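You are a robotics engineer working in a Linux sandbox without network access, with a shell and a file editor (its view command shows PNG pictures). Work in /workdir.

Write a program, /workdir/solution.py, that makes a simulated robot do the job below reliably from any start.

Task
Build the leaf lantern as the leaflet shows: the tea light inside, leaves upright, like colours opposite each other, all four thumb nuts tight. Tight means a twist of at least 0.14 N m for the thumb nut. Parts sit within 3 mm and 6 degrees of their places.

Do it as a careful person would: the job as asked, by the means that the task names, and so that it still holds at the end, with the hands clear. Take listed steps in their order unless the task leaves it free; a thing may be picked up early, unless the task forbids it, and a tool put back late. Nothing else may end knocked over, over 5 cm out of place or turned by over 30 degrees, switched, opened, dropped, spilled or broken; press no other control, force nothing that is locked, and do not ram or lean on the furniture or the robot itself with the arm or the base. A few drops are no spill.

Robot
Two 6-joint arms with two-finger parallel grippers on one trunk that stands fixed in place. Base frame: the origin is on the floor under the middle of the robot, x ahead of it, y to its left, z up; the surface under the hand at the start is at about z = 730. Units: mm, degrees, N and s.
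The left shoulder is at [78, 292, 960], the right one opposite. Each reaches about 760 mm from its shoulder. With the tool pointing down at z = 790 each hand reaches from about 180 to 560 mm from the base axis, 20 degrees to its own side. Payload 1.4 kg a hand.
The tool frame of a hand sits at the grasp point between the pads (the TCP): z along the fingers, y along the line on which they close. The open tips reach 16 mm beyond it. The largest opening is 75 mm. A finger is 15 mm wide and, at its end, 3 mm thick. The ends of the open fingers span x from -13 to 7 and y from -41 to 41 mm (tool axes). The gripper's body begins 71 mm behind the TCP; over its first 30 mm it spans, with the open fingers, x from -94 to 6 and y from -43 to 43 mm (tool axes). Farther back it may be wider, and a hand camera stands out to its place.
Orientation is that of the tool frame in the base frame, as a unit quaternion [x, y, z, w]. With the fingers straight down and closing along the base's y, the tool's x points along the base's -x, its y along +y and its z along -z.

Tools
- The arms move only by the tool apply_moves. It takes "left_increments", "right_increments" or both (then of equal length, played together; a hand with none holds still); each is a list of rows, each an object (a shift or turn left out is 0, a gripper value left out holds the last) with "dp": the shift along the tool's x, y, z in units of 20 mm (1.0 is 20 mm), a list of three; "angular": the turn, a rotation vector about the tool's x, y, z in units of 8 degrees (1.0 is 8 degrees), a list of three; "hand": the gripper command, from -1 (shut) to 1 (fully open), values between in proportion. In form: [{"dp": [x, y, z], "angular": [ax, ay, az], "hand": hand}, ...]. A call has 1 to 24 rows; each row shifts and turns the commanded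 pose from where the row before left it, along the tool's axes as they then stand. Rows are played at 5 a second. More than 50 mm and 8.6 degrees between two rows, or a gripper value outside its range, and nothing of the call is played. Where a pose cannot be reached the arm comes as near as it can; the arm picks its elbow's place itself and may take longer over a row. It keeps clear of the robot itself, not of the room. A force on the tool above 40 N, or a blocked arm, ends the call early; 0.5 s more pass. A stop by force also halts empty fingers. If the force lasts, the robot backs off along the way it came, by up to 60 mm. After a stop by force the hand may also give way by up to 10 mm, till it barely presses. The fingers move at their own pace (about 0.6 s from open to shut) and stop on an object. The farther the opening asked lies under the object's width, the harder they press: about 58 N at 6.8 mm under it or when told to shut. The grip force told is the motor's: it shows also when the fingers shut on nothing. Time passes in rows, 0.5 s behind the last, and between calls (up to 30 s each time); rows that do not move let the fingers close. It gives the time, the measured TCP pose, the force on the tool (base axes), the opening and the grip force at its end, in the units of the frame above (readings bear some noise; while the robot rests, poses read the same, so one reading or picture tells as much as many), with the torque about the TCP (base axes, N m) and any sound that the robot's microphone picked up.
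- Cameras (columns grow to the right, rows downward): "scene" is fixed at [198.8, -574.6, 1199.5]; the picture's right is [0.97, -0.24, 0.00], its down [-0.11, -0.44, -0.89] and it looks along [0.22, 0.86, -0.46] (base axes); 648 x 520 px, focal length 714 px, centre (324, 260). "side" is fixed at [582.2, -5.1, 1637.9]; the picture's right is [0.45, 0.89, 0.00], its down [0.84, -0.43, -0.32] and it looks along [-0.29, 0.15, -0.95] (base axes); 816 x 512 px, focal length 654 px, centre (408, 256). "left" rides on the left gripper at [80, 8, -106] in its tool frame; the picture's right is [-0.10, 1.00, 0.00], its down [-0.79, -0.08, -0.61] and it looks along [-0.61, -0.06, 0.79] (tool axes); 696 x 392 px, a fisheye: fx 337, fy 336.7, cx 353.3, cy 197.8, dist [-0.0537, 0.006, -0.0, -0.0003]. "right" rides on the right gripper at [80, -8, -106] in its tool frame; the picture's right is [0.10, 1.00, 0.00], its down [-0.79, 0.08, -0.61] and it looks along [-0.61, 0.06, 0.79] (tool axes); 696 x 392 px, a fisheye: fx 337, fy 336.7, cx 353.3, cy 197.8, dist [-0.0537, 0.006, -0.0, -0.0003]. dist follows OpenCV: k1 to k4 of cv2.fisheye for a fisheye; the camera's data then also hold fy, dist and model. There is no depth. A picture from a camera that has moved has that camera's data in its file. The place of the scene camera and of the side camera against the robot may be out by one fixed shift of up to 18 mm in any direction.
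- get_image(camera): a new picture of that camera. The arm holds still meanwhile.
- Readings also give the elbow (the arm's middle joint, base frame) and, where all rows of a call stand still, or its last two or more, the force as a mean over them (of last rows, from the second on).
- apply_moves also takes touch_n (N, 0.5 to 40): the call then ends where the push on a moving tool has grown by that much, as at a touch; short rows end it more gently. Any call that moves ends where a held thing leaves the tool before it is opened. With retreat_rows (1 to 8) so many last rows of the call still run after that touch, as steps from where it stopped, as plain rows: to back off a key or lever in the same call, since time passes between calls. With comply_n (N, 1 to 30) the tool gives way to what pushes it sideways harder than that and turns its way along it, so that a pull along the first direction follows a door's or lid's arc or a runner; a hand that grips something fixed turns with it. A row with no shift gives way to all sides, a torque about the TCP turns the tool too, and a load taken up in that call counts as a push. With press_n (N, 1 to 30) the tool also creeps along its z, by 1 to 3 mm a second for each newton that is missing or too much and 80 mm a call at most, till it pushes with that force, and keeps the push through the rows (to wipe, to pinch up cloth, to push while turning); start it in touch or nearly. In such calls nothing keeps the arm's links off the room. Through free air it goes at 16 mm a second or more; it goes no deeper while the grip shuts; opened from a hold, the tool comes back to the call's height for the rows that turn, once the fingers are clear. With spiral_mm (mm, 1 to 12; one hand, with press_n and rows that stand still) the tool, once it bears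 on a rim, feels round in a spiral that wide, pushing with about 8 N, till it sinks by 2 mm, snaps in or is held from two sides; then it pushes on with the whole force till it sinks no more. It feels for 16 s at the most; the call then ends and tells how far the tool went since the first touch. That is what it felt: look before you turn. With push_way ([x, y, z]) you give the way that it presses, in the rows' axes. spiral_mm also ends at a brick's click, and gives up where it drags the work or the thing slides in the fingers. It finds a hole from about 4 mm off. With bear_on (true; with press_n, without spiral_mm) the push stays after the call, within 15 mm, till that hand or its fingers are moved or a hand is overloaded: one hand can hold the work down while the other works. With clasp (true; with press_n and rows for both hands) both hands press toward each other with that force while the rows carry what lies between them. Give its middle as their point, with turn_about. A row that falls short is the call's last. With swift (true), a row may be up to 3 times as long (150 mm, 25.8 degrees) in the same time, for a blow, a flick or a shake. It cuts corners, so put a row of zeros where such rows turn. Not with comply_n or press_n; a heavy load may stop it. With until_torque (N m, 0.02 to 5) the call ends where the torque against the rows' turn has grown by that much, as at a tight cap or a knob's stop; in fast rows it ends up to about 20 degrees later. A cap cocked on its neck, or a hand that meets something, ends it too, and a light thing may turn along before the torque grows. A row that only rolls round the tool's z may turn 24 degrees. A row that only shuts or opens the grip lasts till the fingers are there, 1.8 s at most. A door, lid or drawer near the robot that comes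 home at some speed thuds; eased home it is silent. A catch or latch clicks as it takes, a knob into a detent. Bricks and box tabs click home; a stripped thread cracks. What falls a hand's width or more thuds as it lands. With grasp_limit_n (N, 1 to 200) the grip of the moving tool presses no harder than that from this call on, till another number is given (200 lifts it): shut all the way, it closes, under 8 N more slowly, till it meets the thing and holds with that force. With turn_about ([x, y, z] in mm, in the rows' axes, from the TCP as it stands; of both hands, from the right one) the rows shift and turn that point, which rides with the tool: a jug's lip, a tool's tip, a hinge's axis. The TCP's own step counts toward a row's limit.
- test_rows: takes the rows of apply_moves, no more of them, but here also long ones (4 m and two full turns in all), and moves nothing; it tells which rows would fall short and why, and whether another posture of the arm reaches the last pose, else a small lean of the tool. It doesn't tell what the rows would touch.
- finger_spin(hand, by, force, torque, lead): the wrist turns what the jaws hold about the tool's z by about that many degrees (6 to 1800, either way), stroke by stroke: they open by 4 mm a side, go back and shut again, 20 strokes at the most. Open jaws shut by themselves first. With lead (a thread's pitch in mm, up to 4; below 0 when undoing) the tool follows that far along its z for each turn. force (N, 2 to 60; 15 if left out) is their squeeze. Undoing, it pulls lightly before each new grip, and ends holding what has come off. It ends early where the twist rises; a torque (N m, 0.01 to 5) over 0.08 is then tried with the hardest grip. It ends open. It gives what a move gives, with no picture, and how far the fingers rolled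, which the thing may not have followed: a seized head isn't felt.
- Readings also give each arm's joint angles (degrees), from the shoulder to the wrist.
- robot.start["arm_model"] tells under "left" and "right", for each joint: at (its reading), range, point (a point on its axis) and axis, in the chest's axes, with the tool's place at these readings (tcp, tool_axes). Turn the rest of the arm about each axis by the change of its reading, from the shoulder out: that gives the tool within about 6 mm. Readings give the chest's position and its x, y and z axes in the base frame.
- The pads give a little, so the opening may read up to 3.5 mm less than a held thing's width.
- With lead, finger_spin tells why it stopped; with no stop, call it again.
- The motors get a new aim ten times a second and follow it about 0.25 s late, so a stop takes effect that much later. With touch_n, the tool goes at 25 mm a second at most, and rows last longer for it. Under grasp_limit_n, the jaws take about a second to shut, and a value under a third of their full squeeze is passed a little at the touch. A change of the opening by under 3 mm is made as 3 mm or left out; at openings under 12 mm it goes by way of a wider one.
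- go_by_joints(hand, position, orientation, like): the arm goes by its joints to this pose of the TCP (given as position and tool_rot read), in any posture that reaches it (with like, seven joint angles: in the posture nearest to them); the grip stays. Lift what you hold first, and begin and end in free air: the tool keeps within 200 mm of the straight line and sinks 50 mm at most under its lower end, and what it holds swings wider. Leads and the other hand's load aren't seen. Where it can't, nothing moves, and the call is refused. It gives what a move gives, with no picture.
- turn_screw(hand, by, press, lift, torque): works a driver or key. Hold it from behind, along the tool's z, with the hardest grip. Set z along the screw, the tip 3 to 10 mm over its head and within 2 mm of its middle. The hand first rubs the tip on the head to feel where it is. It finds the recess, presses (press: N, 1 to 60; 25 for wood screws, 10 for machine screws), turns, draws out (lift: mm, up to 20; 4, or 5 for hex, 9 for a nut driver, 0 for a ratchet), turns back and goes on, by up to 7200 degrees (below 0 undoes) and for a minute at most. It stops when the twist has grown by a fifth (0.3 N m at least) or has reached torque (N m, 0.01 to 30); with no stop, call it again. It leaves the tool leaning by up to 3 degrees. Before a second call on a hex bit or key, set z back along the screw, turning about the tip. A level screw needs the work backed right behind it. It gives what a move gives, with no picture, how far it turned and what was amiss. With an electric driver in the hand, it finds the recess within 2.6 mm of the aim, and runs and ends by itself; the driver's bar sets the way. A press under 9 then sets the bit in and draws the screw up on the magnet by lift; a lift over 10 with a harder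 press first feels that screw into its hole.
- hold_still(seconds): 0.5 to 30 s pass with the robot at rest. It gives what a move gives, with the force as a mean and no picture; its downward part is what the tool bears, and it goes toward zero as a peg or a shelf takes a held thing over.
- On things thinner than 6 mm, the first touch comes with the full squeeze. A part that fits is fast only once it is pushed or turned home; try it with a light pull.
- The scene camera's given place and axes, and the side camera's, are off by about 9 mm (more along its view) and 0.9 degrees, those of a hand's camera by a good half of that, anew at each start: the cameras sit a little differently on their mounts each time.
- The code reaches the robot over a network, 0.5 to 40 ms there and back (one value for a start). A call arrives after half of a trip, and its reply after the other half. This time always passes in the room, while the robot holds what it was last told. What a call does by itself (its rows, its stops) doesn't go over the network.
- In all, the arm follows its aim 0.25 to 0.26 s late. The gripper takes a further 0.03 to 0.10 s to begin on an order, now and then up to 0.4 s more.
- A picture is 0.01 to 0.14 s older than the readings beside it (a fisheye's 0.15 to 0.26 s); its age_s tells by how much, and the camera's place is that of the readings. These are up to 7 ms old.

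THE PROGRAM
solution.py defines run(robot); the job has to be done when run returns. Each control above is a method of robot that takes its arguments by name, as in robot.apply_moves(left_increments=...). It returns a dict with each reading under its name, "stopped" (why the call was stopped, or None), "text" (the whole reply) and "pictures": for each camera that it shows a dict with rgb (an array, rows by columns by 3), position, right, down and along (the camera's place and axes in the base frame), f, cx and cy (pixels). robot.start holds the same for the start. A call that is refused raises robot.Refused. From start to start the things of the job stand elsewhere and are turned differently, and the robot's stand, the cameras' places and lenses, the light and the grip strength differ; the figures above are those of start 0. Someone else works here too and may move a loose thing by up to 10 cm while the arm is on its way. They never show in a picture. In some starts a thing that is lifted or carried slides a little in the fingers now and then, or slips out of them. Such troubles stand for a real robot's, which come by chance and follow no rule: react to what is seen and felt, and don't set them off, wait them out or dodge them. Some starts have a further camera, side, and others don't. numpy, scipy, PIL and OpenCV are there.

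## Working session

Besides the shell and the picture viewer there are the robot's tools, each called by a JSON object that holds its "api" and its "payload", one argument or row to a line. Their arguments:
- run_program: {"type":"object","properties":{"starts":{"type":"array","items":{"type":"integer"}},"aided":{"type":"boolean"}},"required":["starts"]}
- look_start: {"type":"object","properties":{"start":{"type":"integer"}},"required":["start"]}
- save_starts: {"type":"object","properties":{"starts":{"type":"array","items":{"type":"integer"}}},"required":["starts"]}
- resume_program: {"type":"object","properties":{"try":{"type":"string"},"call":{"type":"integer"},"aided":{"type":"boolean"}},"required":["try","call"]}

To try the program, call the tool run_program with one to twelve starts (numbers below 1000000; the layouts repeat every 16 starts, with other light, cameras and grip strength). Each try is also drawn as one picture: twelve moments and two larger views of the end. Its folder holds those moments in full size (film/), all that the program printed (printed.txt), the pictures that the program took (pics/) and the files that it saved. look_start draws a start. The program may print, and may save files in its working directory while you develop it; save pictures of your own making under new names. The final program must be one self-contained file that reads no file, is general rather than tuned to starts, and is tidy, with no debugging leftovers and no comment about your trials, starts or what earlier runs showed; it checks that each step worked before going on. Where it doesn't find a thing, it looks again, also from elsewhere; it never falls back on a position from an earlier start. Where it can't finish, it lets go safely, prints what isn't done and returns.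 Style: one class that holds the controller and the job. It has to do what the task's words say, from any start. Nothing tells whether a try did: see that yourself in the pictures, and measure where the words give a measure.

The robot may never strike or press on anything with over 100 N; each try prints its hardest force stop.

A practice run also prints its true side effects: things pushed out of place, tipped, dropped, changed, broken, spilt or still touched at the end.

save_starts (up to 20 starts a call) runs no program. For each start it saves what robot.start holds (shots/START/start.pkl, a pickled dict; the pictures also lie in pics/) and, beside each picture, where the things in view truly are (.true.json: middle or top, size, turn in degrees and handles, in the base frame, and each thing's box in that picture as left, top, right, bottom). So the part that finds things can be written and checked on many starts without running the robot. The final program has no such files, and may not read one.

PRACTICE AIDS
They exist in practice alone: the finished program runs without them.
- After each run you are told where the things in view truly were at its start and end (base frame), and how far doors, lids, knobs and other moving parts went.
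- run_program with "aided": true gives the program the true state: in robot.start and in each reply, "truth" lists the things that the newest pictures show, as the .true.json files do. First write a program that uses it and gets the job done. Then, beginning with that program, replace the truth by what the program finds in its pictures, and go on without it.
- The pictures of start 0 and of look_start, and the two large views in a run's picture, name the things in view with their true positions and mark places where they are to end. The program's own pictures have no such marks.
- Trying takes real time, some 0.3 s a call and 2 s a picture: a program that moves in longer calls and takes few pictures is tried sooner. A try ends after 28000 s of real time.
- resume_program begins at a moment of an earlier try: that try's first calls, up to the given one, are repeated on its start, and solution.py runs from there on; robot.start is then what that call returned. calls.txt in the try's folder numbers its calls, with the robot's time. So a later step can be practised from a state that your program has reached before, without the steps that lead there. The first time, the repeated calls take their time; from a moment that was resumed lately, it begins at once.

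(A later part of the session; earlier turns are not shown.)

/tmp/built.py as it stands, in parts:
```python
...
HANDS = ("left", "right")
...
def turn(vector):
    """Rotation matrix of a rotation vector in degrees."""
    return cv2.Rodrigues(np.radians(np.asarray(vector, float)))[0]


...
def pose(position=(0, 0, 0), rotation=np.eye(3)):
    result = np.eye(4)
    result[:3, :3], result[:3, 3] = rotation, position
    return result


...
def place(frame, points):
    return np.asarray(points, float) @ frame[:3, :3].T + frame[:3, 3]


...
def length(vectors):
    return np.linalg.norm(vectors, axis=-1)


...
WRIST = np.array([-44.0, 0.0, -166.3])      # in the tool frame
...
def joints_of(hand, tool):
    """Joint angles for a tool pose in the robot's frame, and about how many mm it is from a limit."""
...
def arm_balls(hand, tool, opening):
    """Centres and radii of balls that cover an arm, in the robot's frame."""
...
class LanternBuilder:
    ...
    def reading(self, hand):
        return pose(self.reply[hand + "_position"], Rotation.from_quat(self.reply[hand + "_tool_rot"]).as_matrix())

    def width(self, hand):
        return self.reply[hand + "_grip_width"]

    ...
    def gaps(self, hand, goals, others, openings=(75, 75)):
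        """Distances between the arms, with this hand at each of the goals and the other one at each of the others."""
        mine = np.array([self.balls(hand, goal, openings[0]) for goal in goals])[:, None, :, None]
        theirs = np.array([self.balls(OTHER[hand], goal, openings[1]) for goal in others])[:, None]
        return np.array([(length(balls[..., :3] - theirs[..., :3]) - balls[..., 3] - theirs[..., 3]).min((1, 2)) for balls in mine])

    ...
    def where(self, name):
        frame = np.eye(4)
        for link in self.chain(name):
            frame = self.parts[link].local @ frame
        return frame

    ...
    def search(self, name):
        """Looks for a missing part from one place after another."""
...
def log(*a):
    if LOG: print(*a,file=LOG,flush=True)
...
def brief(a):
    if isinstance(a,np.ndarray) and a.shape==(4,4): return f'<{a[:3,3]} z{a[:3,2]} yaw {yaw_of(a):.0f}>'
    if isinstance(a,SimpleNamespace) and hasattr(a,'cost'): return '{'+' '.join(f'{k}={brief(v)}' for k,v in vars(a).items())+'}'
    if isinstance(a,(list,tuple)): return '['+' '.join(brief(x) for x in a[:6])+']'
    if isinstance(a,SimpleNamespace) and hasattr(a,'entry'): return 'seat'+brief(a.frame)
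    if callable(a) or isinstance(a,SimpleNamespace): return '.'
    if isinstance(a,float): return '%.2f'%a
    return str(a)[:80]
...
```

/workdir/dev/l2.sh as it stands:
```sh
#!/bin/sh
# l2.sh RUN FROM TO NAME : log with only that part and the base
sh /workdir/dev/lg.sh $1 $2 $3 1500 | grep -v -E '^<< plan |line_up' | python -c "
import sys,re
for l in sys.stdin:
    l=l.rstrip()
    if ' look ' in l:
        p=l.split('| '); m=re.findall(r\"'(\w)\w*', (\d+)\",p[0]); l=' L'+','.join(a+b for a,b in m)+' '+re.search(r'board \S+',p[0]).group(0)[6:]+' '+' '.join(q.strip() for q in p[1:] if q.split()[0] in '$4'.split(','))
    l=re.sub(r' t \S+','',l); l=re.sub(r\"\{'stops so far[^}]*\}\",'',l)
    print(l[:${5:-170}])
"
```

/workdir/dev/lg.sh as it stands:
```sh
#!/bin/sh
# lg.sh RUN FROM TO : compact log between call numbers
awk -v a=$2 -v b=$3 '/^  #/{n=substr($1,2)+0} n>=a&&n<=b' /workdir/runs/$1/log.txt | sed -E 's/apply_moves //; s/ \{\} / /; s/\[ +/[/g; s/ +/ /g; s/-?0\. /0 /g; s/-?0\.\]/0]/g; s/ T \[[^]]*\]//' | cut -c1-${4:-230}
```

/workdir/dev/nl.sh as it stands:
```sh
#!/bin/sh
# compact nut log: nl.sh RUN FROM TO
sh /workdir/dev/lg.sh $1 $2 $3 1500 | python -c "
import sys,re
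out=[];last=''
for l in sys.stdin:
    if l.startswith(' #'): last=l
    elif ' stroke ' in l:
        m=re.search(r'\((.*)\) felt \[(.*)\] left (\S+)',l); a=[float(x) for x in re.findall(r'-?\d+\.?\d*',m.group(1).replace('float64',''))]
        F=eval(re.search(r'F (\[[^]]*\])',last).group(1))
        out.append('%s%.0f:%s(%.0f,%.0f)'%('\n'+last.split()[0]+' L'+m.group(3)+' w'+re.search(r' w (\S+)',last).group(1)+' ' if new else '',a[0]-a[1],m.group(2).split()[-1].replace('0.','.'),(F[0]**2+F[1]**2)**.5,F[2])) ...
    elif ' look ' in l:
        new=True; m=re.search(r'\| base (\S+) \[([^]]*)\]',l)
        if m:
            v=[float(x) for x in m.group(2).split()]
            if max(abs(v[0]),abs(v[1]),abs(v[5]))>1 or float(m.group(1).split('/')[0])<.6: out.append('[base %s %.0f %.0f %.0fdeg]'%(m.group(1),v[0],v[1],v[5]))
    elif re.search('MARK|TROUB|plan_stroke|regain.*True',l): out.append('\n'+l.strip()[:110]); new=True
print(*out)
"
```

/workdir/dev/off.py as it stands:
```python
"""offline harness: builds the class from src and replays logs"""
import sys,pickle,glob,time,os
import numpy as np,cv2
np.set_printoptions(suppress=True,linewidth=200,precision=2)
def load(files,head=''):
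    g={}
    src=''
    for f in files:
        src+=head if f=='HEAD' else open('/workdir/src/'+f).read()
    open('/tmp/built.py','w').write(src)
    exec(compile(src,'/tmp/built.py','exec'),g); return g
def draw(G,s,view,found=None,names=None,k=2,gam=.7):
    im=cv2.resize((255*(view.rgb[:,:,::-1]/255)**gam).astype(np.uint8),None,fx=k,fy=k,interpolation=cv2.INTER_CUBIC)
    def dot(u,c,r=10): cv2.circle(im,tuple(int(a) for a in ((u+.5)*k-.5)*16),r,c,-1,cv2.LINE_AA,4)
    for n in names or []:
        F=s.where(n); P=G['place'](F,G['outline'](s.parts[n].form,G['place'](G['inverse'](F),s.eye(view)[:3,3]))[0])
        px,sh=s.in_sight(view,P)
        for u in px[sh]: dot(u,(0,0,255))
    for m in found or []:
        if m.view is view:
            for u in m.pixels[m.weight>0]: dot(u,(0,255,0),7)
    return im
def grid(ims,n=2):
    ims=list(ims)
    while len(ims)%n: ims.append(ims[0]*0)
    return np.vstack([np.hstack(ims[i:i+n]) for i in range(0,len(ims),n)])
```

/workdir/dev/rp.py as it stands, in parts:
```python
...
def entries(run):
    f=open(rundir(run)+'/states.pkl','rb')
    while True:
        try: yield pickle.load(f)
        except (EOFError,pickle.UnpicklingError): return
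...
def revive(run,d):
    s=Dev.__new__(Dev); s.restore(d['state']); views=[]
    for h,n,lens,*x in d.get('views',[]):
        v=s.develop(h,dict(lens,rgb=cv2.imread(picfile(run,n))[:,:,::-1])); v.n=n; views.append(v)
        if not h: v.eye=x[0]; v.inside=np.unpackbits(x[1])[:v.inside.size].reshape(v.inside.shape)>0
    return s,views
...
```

View /workdir/v/a.png

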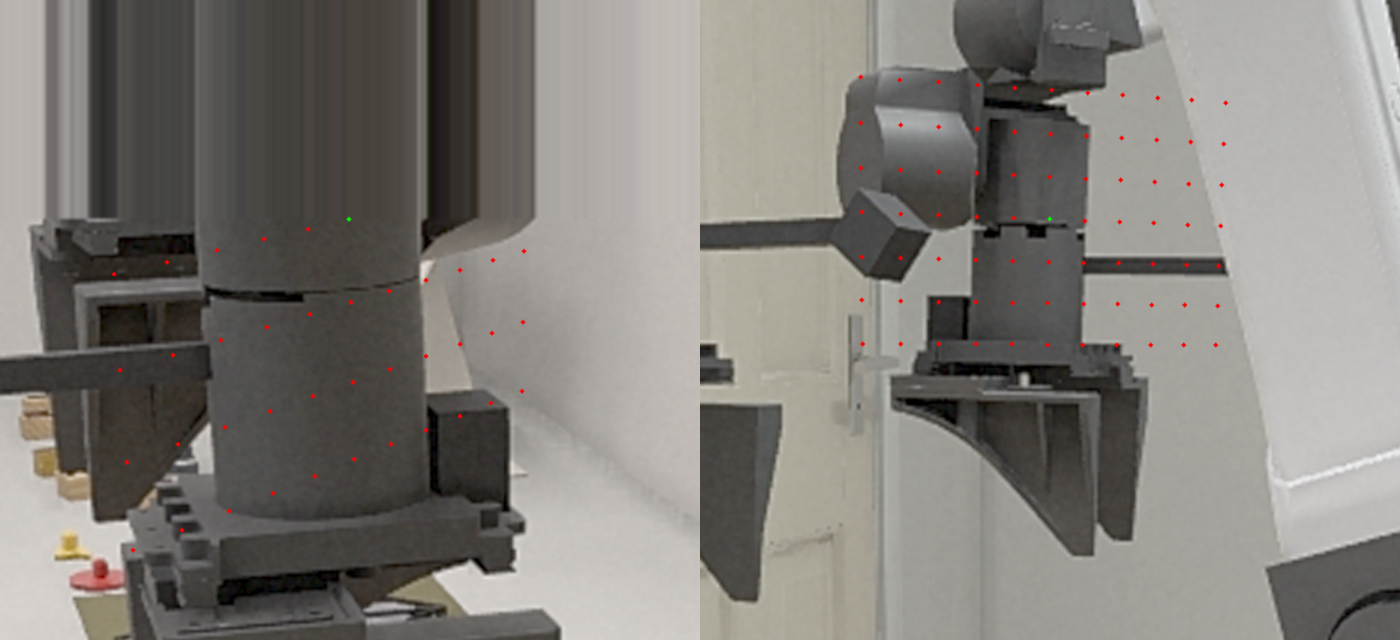

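```bash
cd /workdir/dev; python rp.py 027_start34 ../v/a.png 869,3,nut0 ; python rp.py 027_start39 ../v/b.png 888,3,nut0;  python rp.py 027_start32 ../v/c.png 997,3,nut0 997,1; python -c "
import cv2,numpy as np
a,b,c=[cv2.imread('../v/%s.png'%k) for k in 'abc']
cv2.imwrite('../v/a.png',np.vstack([np.hstack([a[:,:700],b[:,:700]]),c]))"; cd ..; sh dev/nl.sh 027_start42 1383 1480 | cut -c1-300; sh dev/nl.sh 027_start45 722 925 | cut -c1-120 | head -30
```

```text
#1395 L0.36/5.53 w20.7 11:.02(3,4) 11:.00(1,6) 11:.03(1,3) 11:.00(0,4) 11:.02(3,3) 11:-.03(0,3) 11:.03(3,5) 11:.03(2,2) 11:-.03(3,2) 11:-.04(2,1) 11:.00(4,4) 11:-.03(2,2) 11:-.03(1,7) 11:.00(2,6) 11:-.01(2,7) 11:-.02(2,6) 11:.02(2,8) 11:.00(2,8) 11:.00(3,7) 11:.01(3,8) 11:.04(5,5) 11:.02(2,5) 11:.07
#1430 L0.00/6.28 w20.7 11:.08(4,5) 11:.03(2,7) 11:.11(2,6) 11:.08(2,7) 11:.12(3,8) 11:.12(3,7) 11:.09(2,5) 11:.07(1,3) 11:.14(3,1) 11:.12(2,1) 11:.12(2,2) 11:.13(2,2) 11:.17(1,5) 11:.17(2,5) 11:.21(2,8) 3:-.03(5,6) 
!! TROUBLE 1451 the left hand did not get there: stopped in row 4 (left hand): the held thing left the tool; t 
<< plan_strokes nut1 {cost=28.94 name=nut1 hand=left grip=<[-3.5 0 21.61] z[0.5 0 -0.87] yaw 180> first=120 la 
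<< regain base True 1.4s 
#1466 L0.00/6.76 w19.3 11:.08(3,0) 11:.24(2,2) 3:.23(2,0) 3:.15(3,1) 11:.15(3,-0) 11:.34(4,0) 3:.42(3,-0) [base 0.32/52 1 -1 0deg] 
<< regain base True 1.5s 
== MARK 1477 faste t=1707

== MARK 722 faste t=754 [base 0.89/153 1 2 -1deg] [base 1.00/75 -0 -1 -0deg] [base 0.90/89 -0 1 0deg] 
#757 L5.73/0.17 w20.6 60:.00(2,-2) 
<< plan_strokes nut0 {cost=62.06 name=nut0 hand=left grip=<[-3.5 0 21.61] z[0.5 0 -0.87] yaw 180> first=15 las 
#770 L5.41/0.42 w19.2 90:-.01(2,-0) 
#777 L5.26/0.67 w19.4 90:.02(4,1) 
#784 L5.22/0.92 w19.2 90:.02(4,-1) 
#792 L5.10/1.17 w19.2 90:.00(5,0) 
#800 L4.86/1.42 w19.2 90:-.01(2,-0) 
#810 L4.59/1.67 w19.4 90:.02(2,0) 
#817 L4.38/1.92 w19.4 90:.05(2,-3) 
#824 L4.20/2.17 w19.4 90:.03(1,-1) 
#831 L3.93/2.42 w19.4 90:.01(2,-1) 
#838 L3.69/2.67 w19.4 90:.00(2,-2) 
#845 L3.37/2.92 w19.4 90:.01(2,-0) 
#854 L2.93/3.17 w19.4 90:-.03(0,-1) 
#863 L2.70/3.42 w19.4 90:.03(2,1) 
#870 L2.42/3.67 w19.4 90:-.01(2,-2) 
#877 L2.30/3.92 w19.2 90:-.04(4,-3) 
#884 L2.19/4.17 w19.4 90:.01(1,-3) 
#891 L1.75/4.42 w19.2 90:.00(2,-2) 
#898 L1.55/4.67 w19.2 90:.03(3,-3) 
#906 L1.47/4.92 w19.2 90:.00(3,-4) 
#915 L1.16/5.17 w19.2 90:.06(1,-0) 
#922 L0.89/5.42 w19.2 90:.01(2,-3) 
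== MARK 925 faste t=981
```

View /workdir/v/a.png

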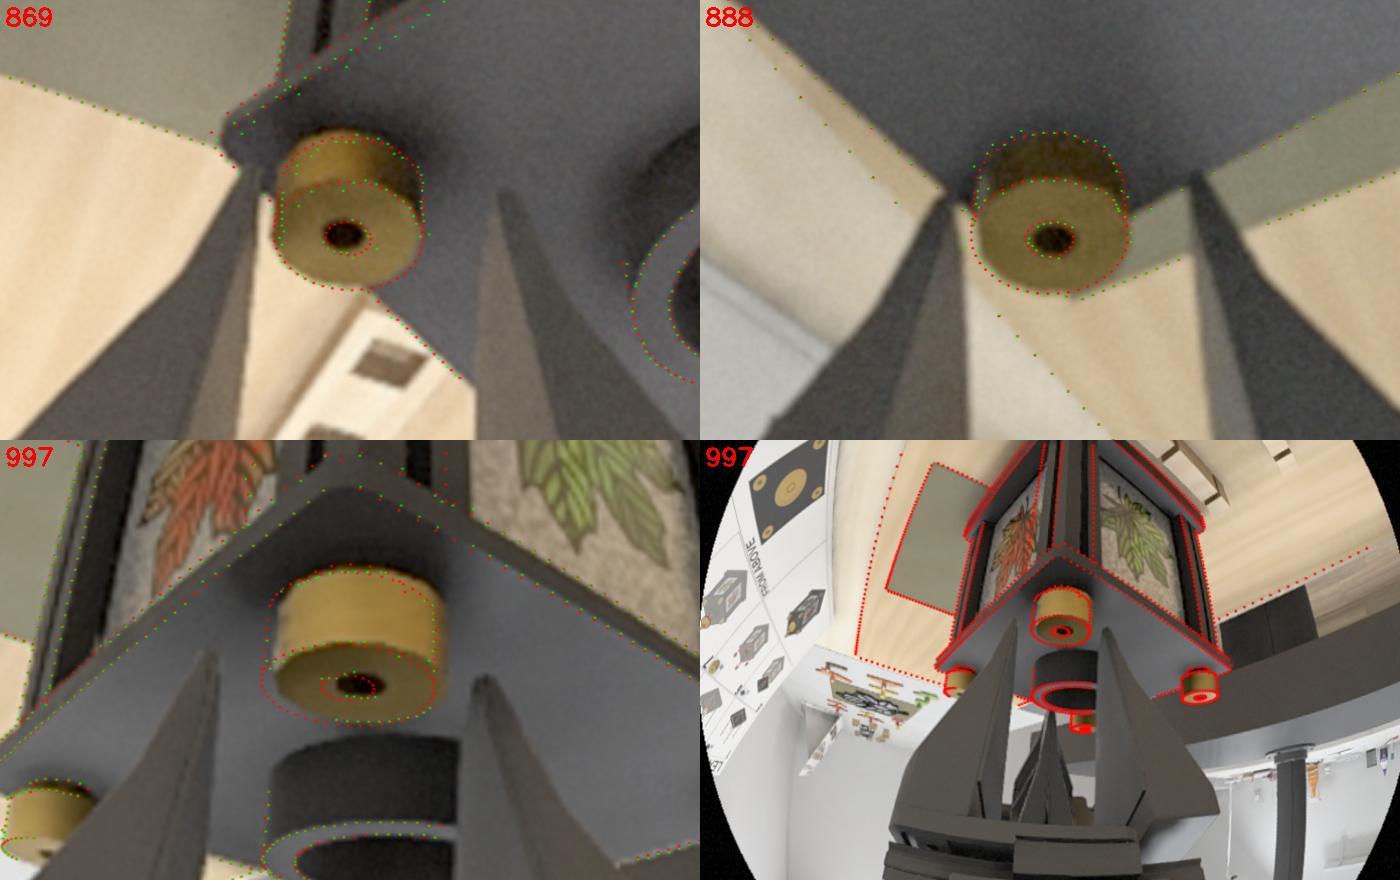

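```bash
cd /workdir; python - <<'E'
import re,glob
for R in sorted(glob.glob('runs/027*')):
    o=[];cur=None
    for l in open(R+'/log.txt'):
        if l.startswith('>> tighten'): cur=[]; pin='?'
        elif cur is not None and 'plan_strokes' in l: pin='n' if 'pin=None' in l else 'P'
        elif cur is not None and ' stroke ' in l:
            m=re.search(r'felt \[(.*)\] left \S+/(\S+)',l); cur.append(m.group(1).replace('0.','.')); t=m.group(2)
        elif cur is not None and ('MARK' in l):
            if cur: o.append(pin+t+' '+' '.join(cur[-4:]))
            cur=None
    print(R[9:],*o,sep=' | ')
E
for a in "43 478 486" "43 1400 1409" "32 1277 1281" "32 1292 1297"; do set -- $a; sh dev/l2.sh 027_start$1 $2 $3 xx 210 | grep -v -E "^ L|recover|back_off|offset"; echo; done
```

```text
start12
start14 | P6.72 .17 .16 .13 .46 | P6.41 .14 -.07 .32 .45 | P6.95 .12 .11 .23 .36 | P6.69 .16 .11 .15 .51
start32 | P6.66 .09 .11 .10 .45 | P6.26 .12 .11 .31 .54 | P6.88 .18 .19 .19 .45 | P6.60 .16 .22 .15 .39
start34 | P6.75 .09 .11 .14 .42 | P6.34 .07 .06 .09 .40 | P6.99 .18 .20 .22 .52
start38 | P6.69 .13 .13 .11 .52 | P6.31 .04 .06 .03 .54 | P6.83 .22 .21 .20 .40 | P6.69 .17 .12 .17 .49
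start39 | P6.75 .08 .13 .10 .37 | P6.25 .06 .09 .05 .42 | P6.91 .15 .18 .35 .38 | P6.70 .21 .14 .17 .37
start40 | P6.69 .12 .16 .13 .37 | P6.38 .19 -.02 -.03 .55 | P6.91 .11 .16 .16 .41 | P6.71 .20 .29 .24 .41
start41 | P6.73 .11 .08 .29 .38 | P6.28 .18 .07 .04 .37 | P6.87 .20 .19 .32 .34 | P6.66 .18 .13 .16 .36
start42 | P6.69 .11 .15 .14 .37 | P6.41 .12 .16 .34 .31 | P7.08 .14 -.06 .29 .28 | P6.88 .15 .15 .34 .42
start43 | P6.72 .08 .09 .10 .48 | P6.26 .08 .09 .28 .32 | P6.85 .11 .15 .12 .41 | P6.75 .23 .21 .19 .47
start45 | P6.67 .04 .12 .28 .49 | P6.34 .04 .10 .13 .43 | P6.89 .21 .18 .17 .46 | P6.69 .15 .15 .16 .56
start47
 #478 right 2 w 22.1 F [4.4, 0.1, -0.7]
 #479 right 2 w 22.1 F [-3.3, 0.0, 0.3]
 #480 right 2 w 22.1 F [-4.1, -0.1, -1.6]
 #481 right 1 {'grasp_limit_n': 8} w 5.0 F [-0.2, 0.2, 3.5]
 #482 right 7 w 2.6 F [-0.3, 0.0, -0.6] {'right hand out of reach, approached as far as the arm can': "row 5 (row 5: the arm can't take that pose from this posture; short by 8.0 mm and 0.0 degrees)"}
>> bar right <[135.76 -235.48 136.18] z[0.26 -0.26 -0.93] yaw 85> did not get there: out of reach
!! TROUBLE 482 the right hand did not get there: out of reach
>> install [pane0 pane3] seat<[0 -50 11.] z[0 0 1.] yaw 0>
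>> fetch [pane3] seat<[0 -50 11.] z[0 0 1.] yaw 0>
<< lookout left <[-93.76 256.73 208.28] z[0 -0.5 -0.87] yaw 90> 0.1s
>> travel left <[-93.76 256.73 208.28] z[0 -0.5 -0.87] yaw 90> 75
>> pick right pane3 <[1.55 0.03 98.86] z[-0.26 0 -0.97] yaw -0>
>> insert right pane3 seat<[0 -50 11.] z[0 0 1.] yaw 0>
>> travel right <[-104.74 -12.84 230.98] z[0.27 -0.03 -0.96] yaw 172>
 #483 right 20 w 2.6 F [-1.6, -0.9, -1.4]
 #486 right 2 w 2.6 F [1.5, 1.8, 0.4]

 #1400 right 6 w 50.8 F [1.1, 0.6, -5.1]
 #1402 right 6 w 50.8 F [-3.4, -1.3, -5.5]
 #1404 right 2 w 50.8 F [-0.7, -0.4, -6.5]
 #1405 right 2 w 50.8 F [-2.4, -1.4, -6.4]
 #1407 right 5 w 50.8 F [-2.0, -0.6, 0.3]
>> let_go right base seat<[55. 0 1.] z[0 0 1.] yaw 0>
 #1408 right 1 w 66.0 F [4.4, 1.6, -0.9] {'right hand out of reach, approached as far as the arm can': "row 1 (row 1: the arm can't take that pose from this posture; short by 0.0 mm and 3.0 degrees)"}
>> bar right <[61.88 2.89 137.26] z[0.45 0.27 -0.85] yaw -149> did not get there: out of reach
!! TROUBLE 1408 the right hand did not get there: out of reach
 #1409 right 3 w 66.0 F [2.3, 0.3, 0.2]
== MARK 1409 bring t=1663
>> install [dome] seat<[0 0 122.8] z[0 0 1.] yaw 0>
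>> fetch [dome] seat<[0 0 122.8] z[0 0 1.] yaw 0>
<< lookout left <[-41.4 164.3 197.5] z[0.25 -0.43 -0.87] yaw 120> 0.1s
>> travel left <[-41.4 164.3 197.5] z[0.25 -0.43 -0.87] yaw 120> 75

 #1278 right 21 w 75.0 F [-2.1, -1.7, 0.0]
>> pick left dome <[1.28 -1.28 41.4 ] z[-0.18 0.18 -0.97] yaw 135>
>> travel left <[-157.9 -14.96 85.85] z[-0.21 0.19 -0.96] yaw 138> 28
 #1279 left 11 w 27.8 F [0.6, -0.6, 0.1] {'left hand out of reach, approached as far as the arm can': "row 10 (row 10: the arm would meet the robot's body; short by 7.0 mm and 2.0 degrees)"}
>> bar left <[-157.46 -14.98 85.85] z[-0.21 0.18 -0.96] yaw 138> did not get there: out of reach
!! TROUBLE 1279 the left hand did not get there: out of reach
 #1280 left 1 w 65.8 F [-0.1, 0.2, -0.9]
 #1281 left 4 w 65.8 F [0.4, -0.1, -0.6]
>> install [dome] seat<[0 0 122.8] z[0 0 1.] yaw 0>
>> fetch [dome] seat<[0 0 122.8] z[0 0 1.] yaw 0>
<< lookout right <[112.83 -212.98 207.75] z[-0.13 0.48 -0.87] yaw -75> 0.1s
>> travel right <[112.83 -212.98 207.75] z[-0.13 0.48 -0.87] yaw -75> 75
>> pick left dome <[1.57 -0.91 41.4 ] z[-0.22 0.13 -0.97] yaw 150>
>> travel left <[-157.63 -14.57 85.86] z[-0.25 0.13 -0.96] yaw 153> 28

 #1293 left 21 w 12.4 F [-2.2, 0.4, -0.5]
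 #1296 left 2 w 12.4 F [0.2, 0.4, 0.0] {'left hand out of reach, approached as far as the arm can': 'row 1 (row 1: the arm would meet the other arm; short by 15.0 mm and 1.0 degrees)'}
>> bar left <[55.23 -2.75 177.72] z[0.09 0.26 -0.96] yaw 76> did not get there: out of reach
!! TROUBLE 1296 the left hand did not get there: out of reach
>> install [dome] seat<[0 0 122.8] z[0 0 1.] yaw 0>
>> fetch [dome] seat<[0 0 122.8] z[0 0 1.] yaw 0>
<< lookout right <[112.55 -212.38 208.3 ] z[-0.13 0.48 -0.87] yaw -75> 0.1s
>> travel right <[112.55 -212.38 208.3 ] z[-0.13 0.48 -0.87] yaw -75> 75
>> pick left dome <[1.39 -1.7 40.72] z[-0.22 0.15 -0.96] yaw 151>
>> insert left dome seat<[0 0 122.8] z[0 0 1.] yaw 0>
>> travel left <[58.52 0.52 196.81] z[-0.15 -0.22 -0.96] yaw -119>
 #1297 left 24 w 12.4 F [0.0, 0.1, -1.0]
```

```bash
cd /workdir; grep -l -i "crack" runs/027*/log.txt; grep -h -o "'heard': [^}]*" runs/027*/log.txt | sort | uniq -c | sort -rn | head -5; sh dev/l2.sh 027_start32 1290 1296 dome 200 | grep -v offset; cd dev; cat > t5.py <<'E'
from rp import *
for d in entries('027_start32'):
    if d['tag']=='study' and d['n']>=1294: break
s,v=revive('027_start32',d)
B={h:arm_balls(h,s.reading(h),s.width(h)) for h in HANDS}
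D=length(B['left'][:,None,:3]-B['right'][:,:3])-B['left'][:,None,3]-B['right'][:,3]
i,j=np.unravel_index(D.argmin(),D.shape); print(D.min(),i,j,B['left'][i],B['right'][j],s.gaps('left',[s.where('left')],[s.where('right')],(12,75)))
for h in HANDS:
    T=s.reading(h); a=joints_of(h,T)[0]; print(h,brief(T),a,place(T@pose(WRIST,turn(-Z*a[5])),[-65,0,0]))
E
python t5.py
```

```text
 #1291 left 6 w 12.4 F [1.4, -0.1, -0.9]
 Ll1292 0.92 dome 0.67/69 [-0.52 0.53 1.09 -0.3 0.27 -0.11]
>> insert left dome seat<[0 0 122.8] z[0 0 1.] yaw 0>
>> travel left <[56.04 -3.23 196.07] z[0.07 0.26 -0.96] yaw 76>
 #1293 left 21 w 12.4 F [-2.2, 0.4, -0.5]
 Ll1294,r1295 0.95 dome 0.77/86 [-0.05 -0.25 -0.36 -0.59 0.53 -0.23]
 #1296 left 2 w 12.4 F [0.2, 0.4, 0.0] {'left hand out of reach, approached as far as the arm can': 'row 1 (row 1: the arm would meet the other arm; short by 15.0 mm and 1.0 degrees)'}
>> bar left <[55.23 -2.75 177.72] z[0.09 0.26 -0.96] yaw 76> did not get there: out of reach
!! TROUBLE 1296 the left hand did not get there: out of reach
>> recover
>> back_off left
>> back_off right
>> install [dome] seat<[0 0 122.8] z[0 0 1.] yaw 0>
>> fetch [dome] seat<[0 0 122.8] z[0 0 1.] yaw 0>
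<< lookout right <[112.55 -212.38 208.3 ] z[-0.13 0.48 -0.87] yaw -75> 0.1s
>> travel right <[112.55 -212.38 208.3 ] z[-0.13 0.48 -0.87] yaw -75> 75
>> pick left dome <[1.39 -1.7 40.72] z[-0.22 0.15 -0.96] yaw 151>
>> insert left dome seat<[0 0 122.8] z[0 0 1.] yaw 0>
>> travel left <[58.52 0.52 196.81] z[-0.15 -0.22 -0.96] yaw -119>
33.06728713613502 13 26 [ 385.81   34.59 1084.48   55.  ] [ 435.51  -77.74 1056.12   38.  ] [[35.03]]
left <[408.9 117.8 935.7] z[ 0.06  0.26 -0.96] yaw 72> [-39.18  36.51  70.47  79.78  76.21  67.4 ] [ 435.84   -6.18 1076.83]
right <[463.9 -87.3 947.9] z[-0.13  0.49 -0.86] yaw -72> [ 22.03  39.98  58.06  77.61  59.85 -83.91] [ 533.78 -108.31 1118.48]
```

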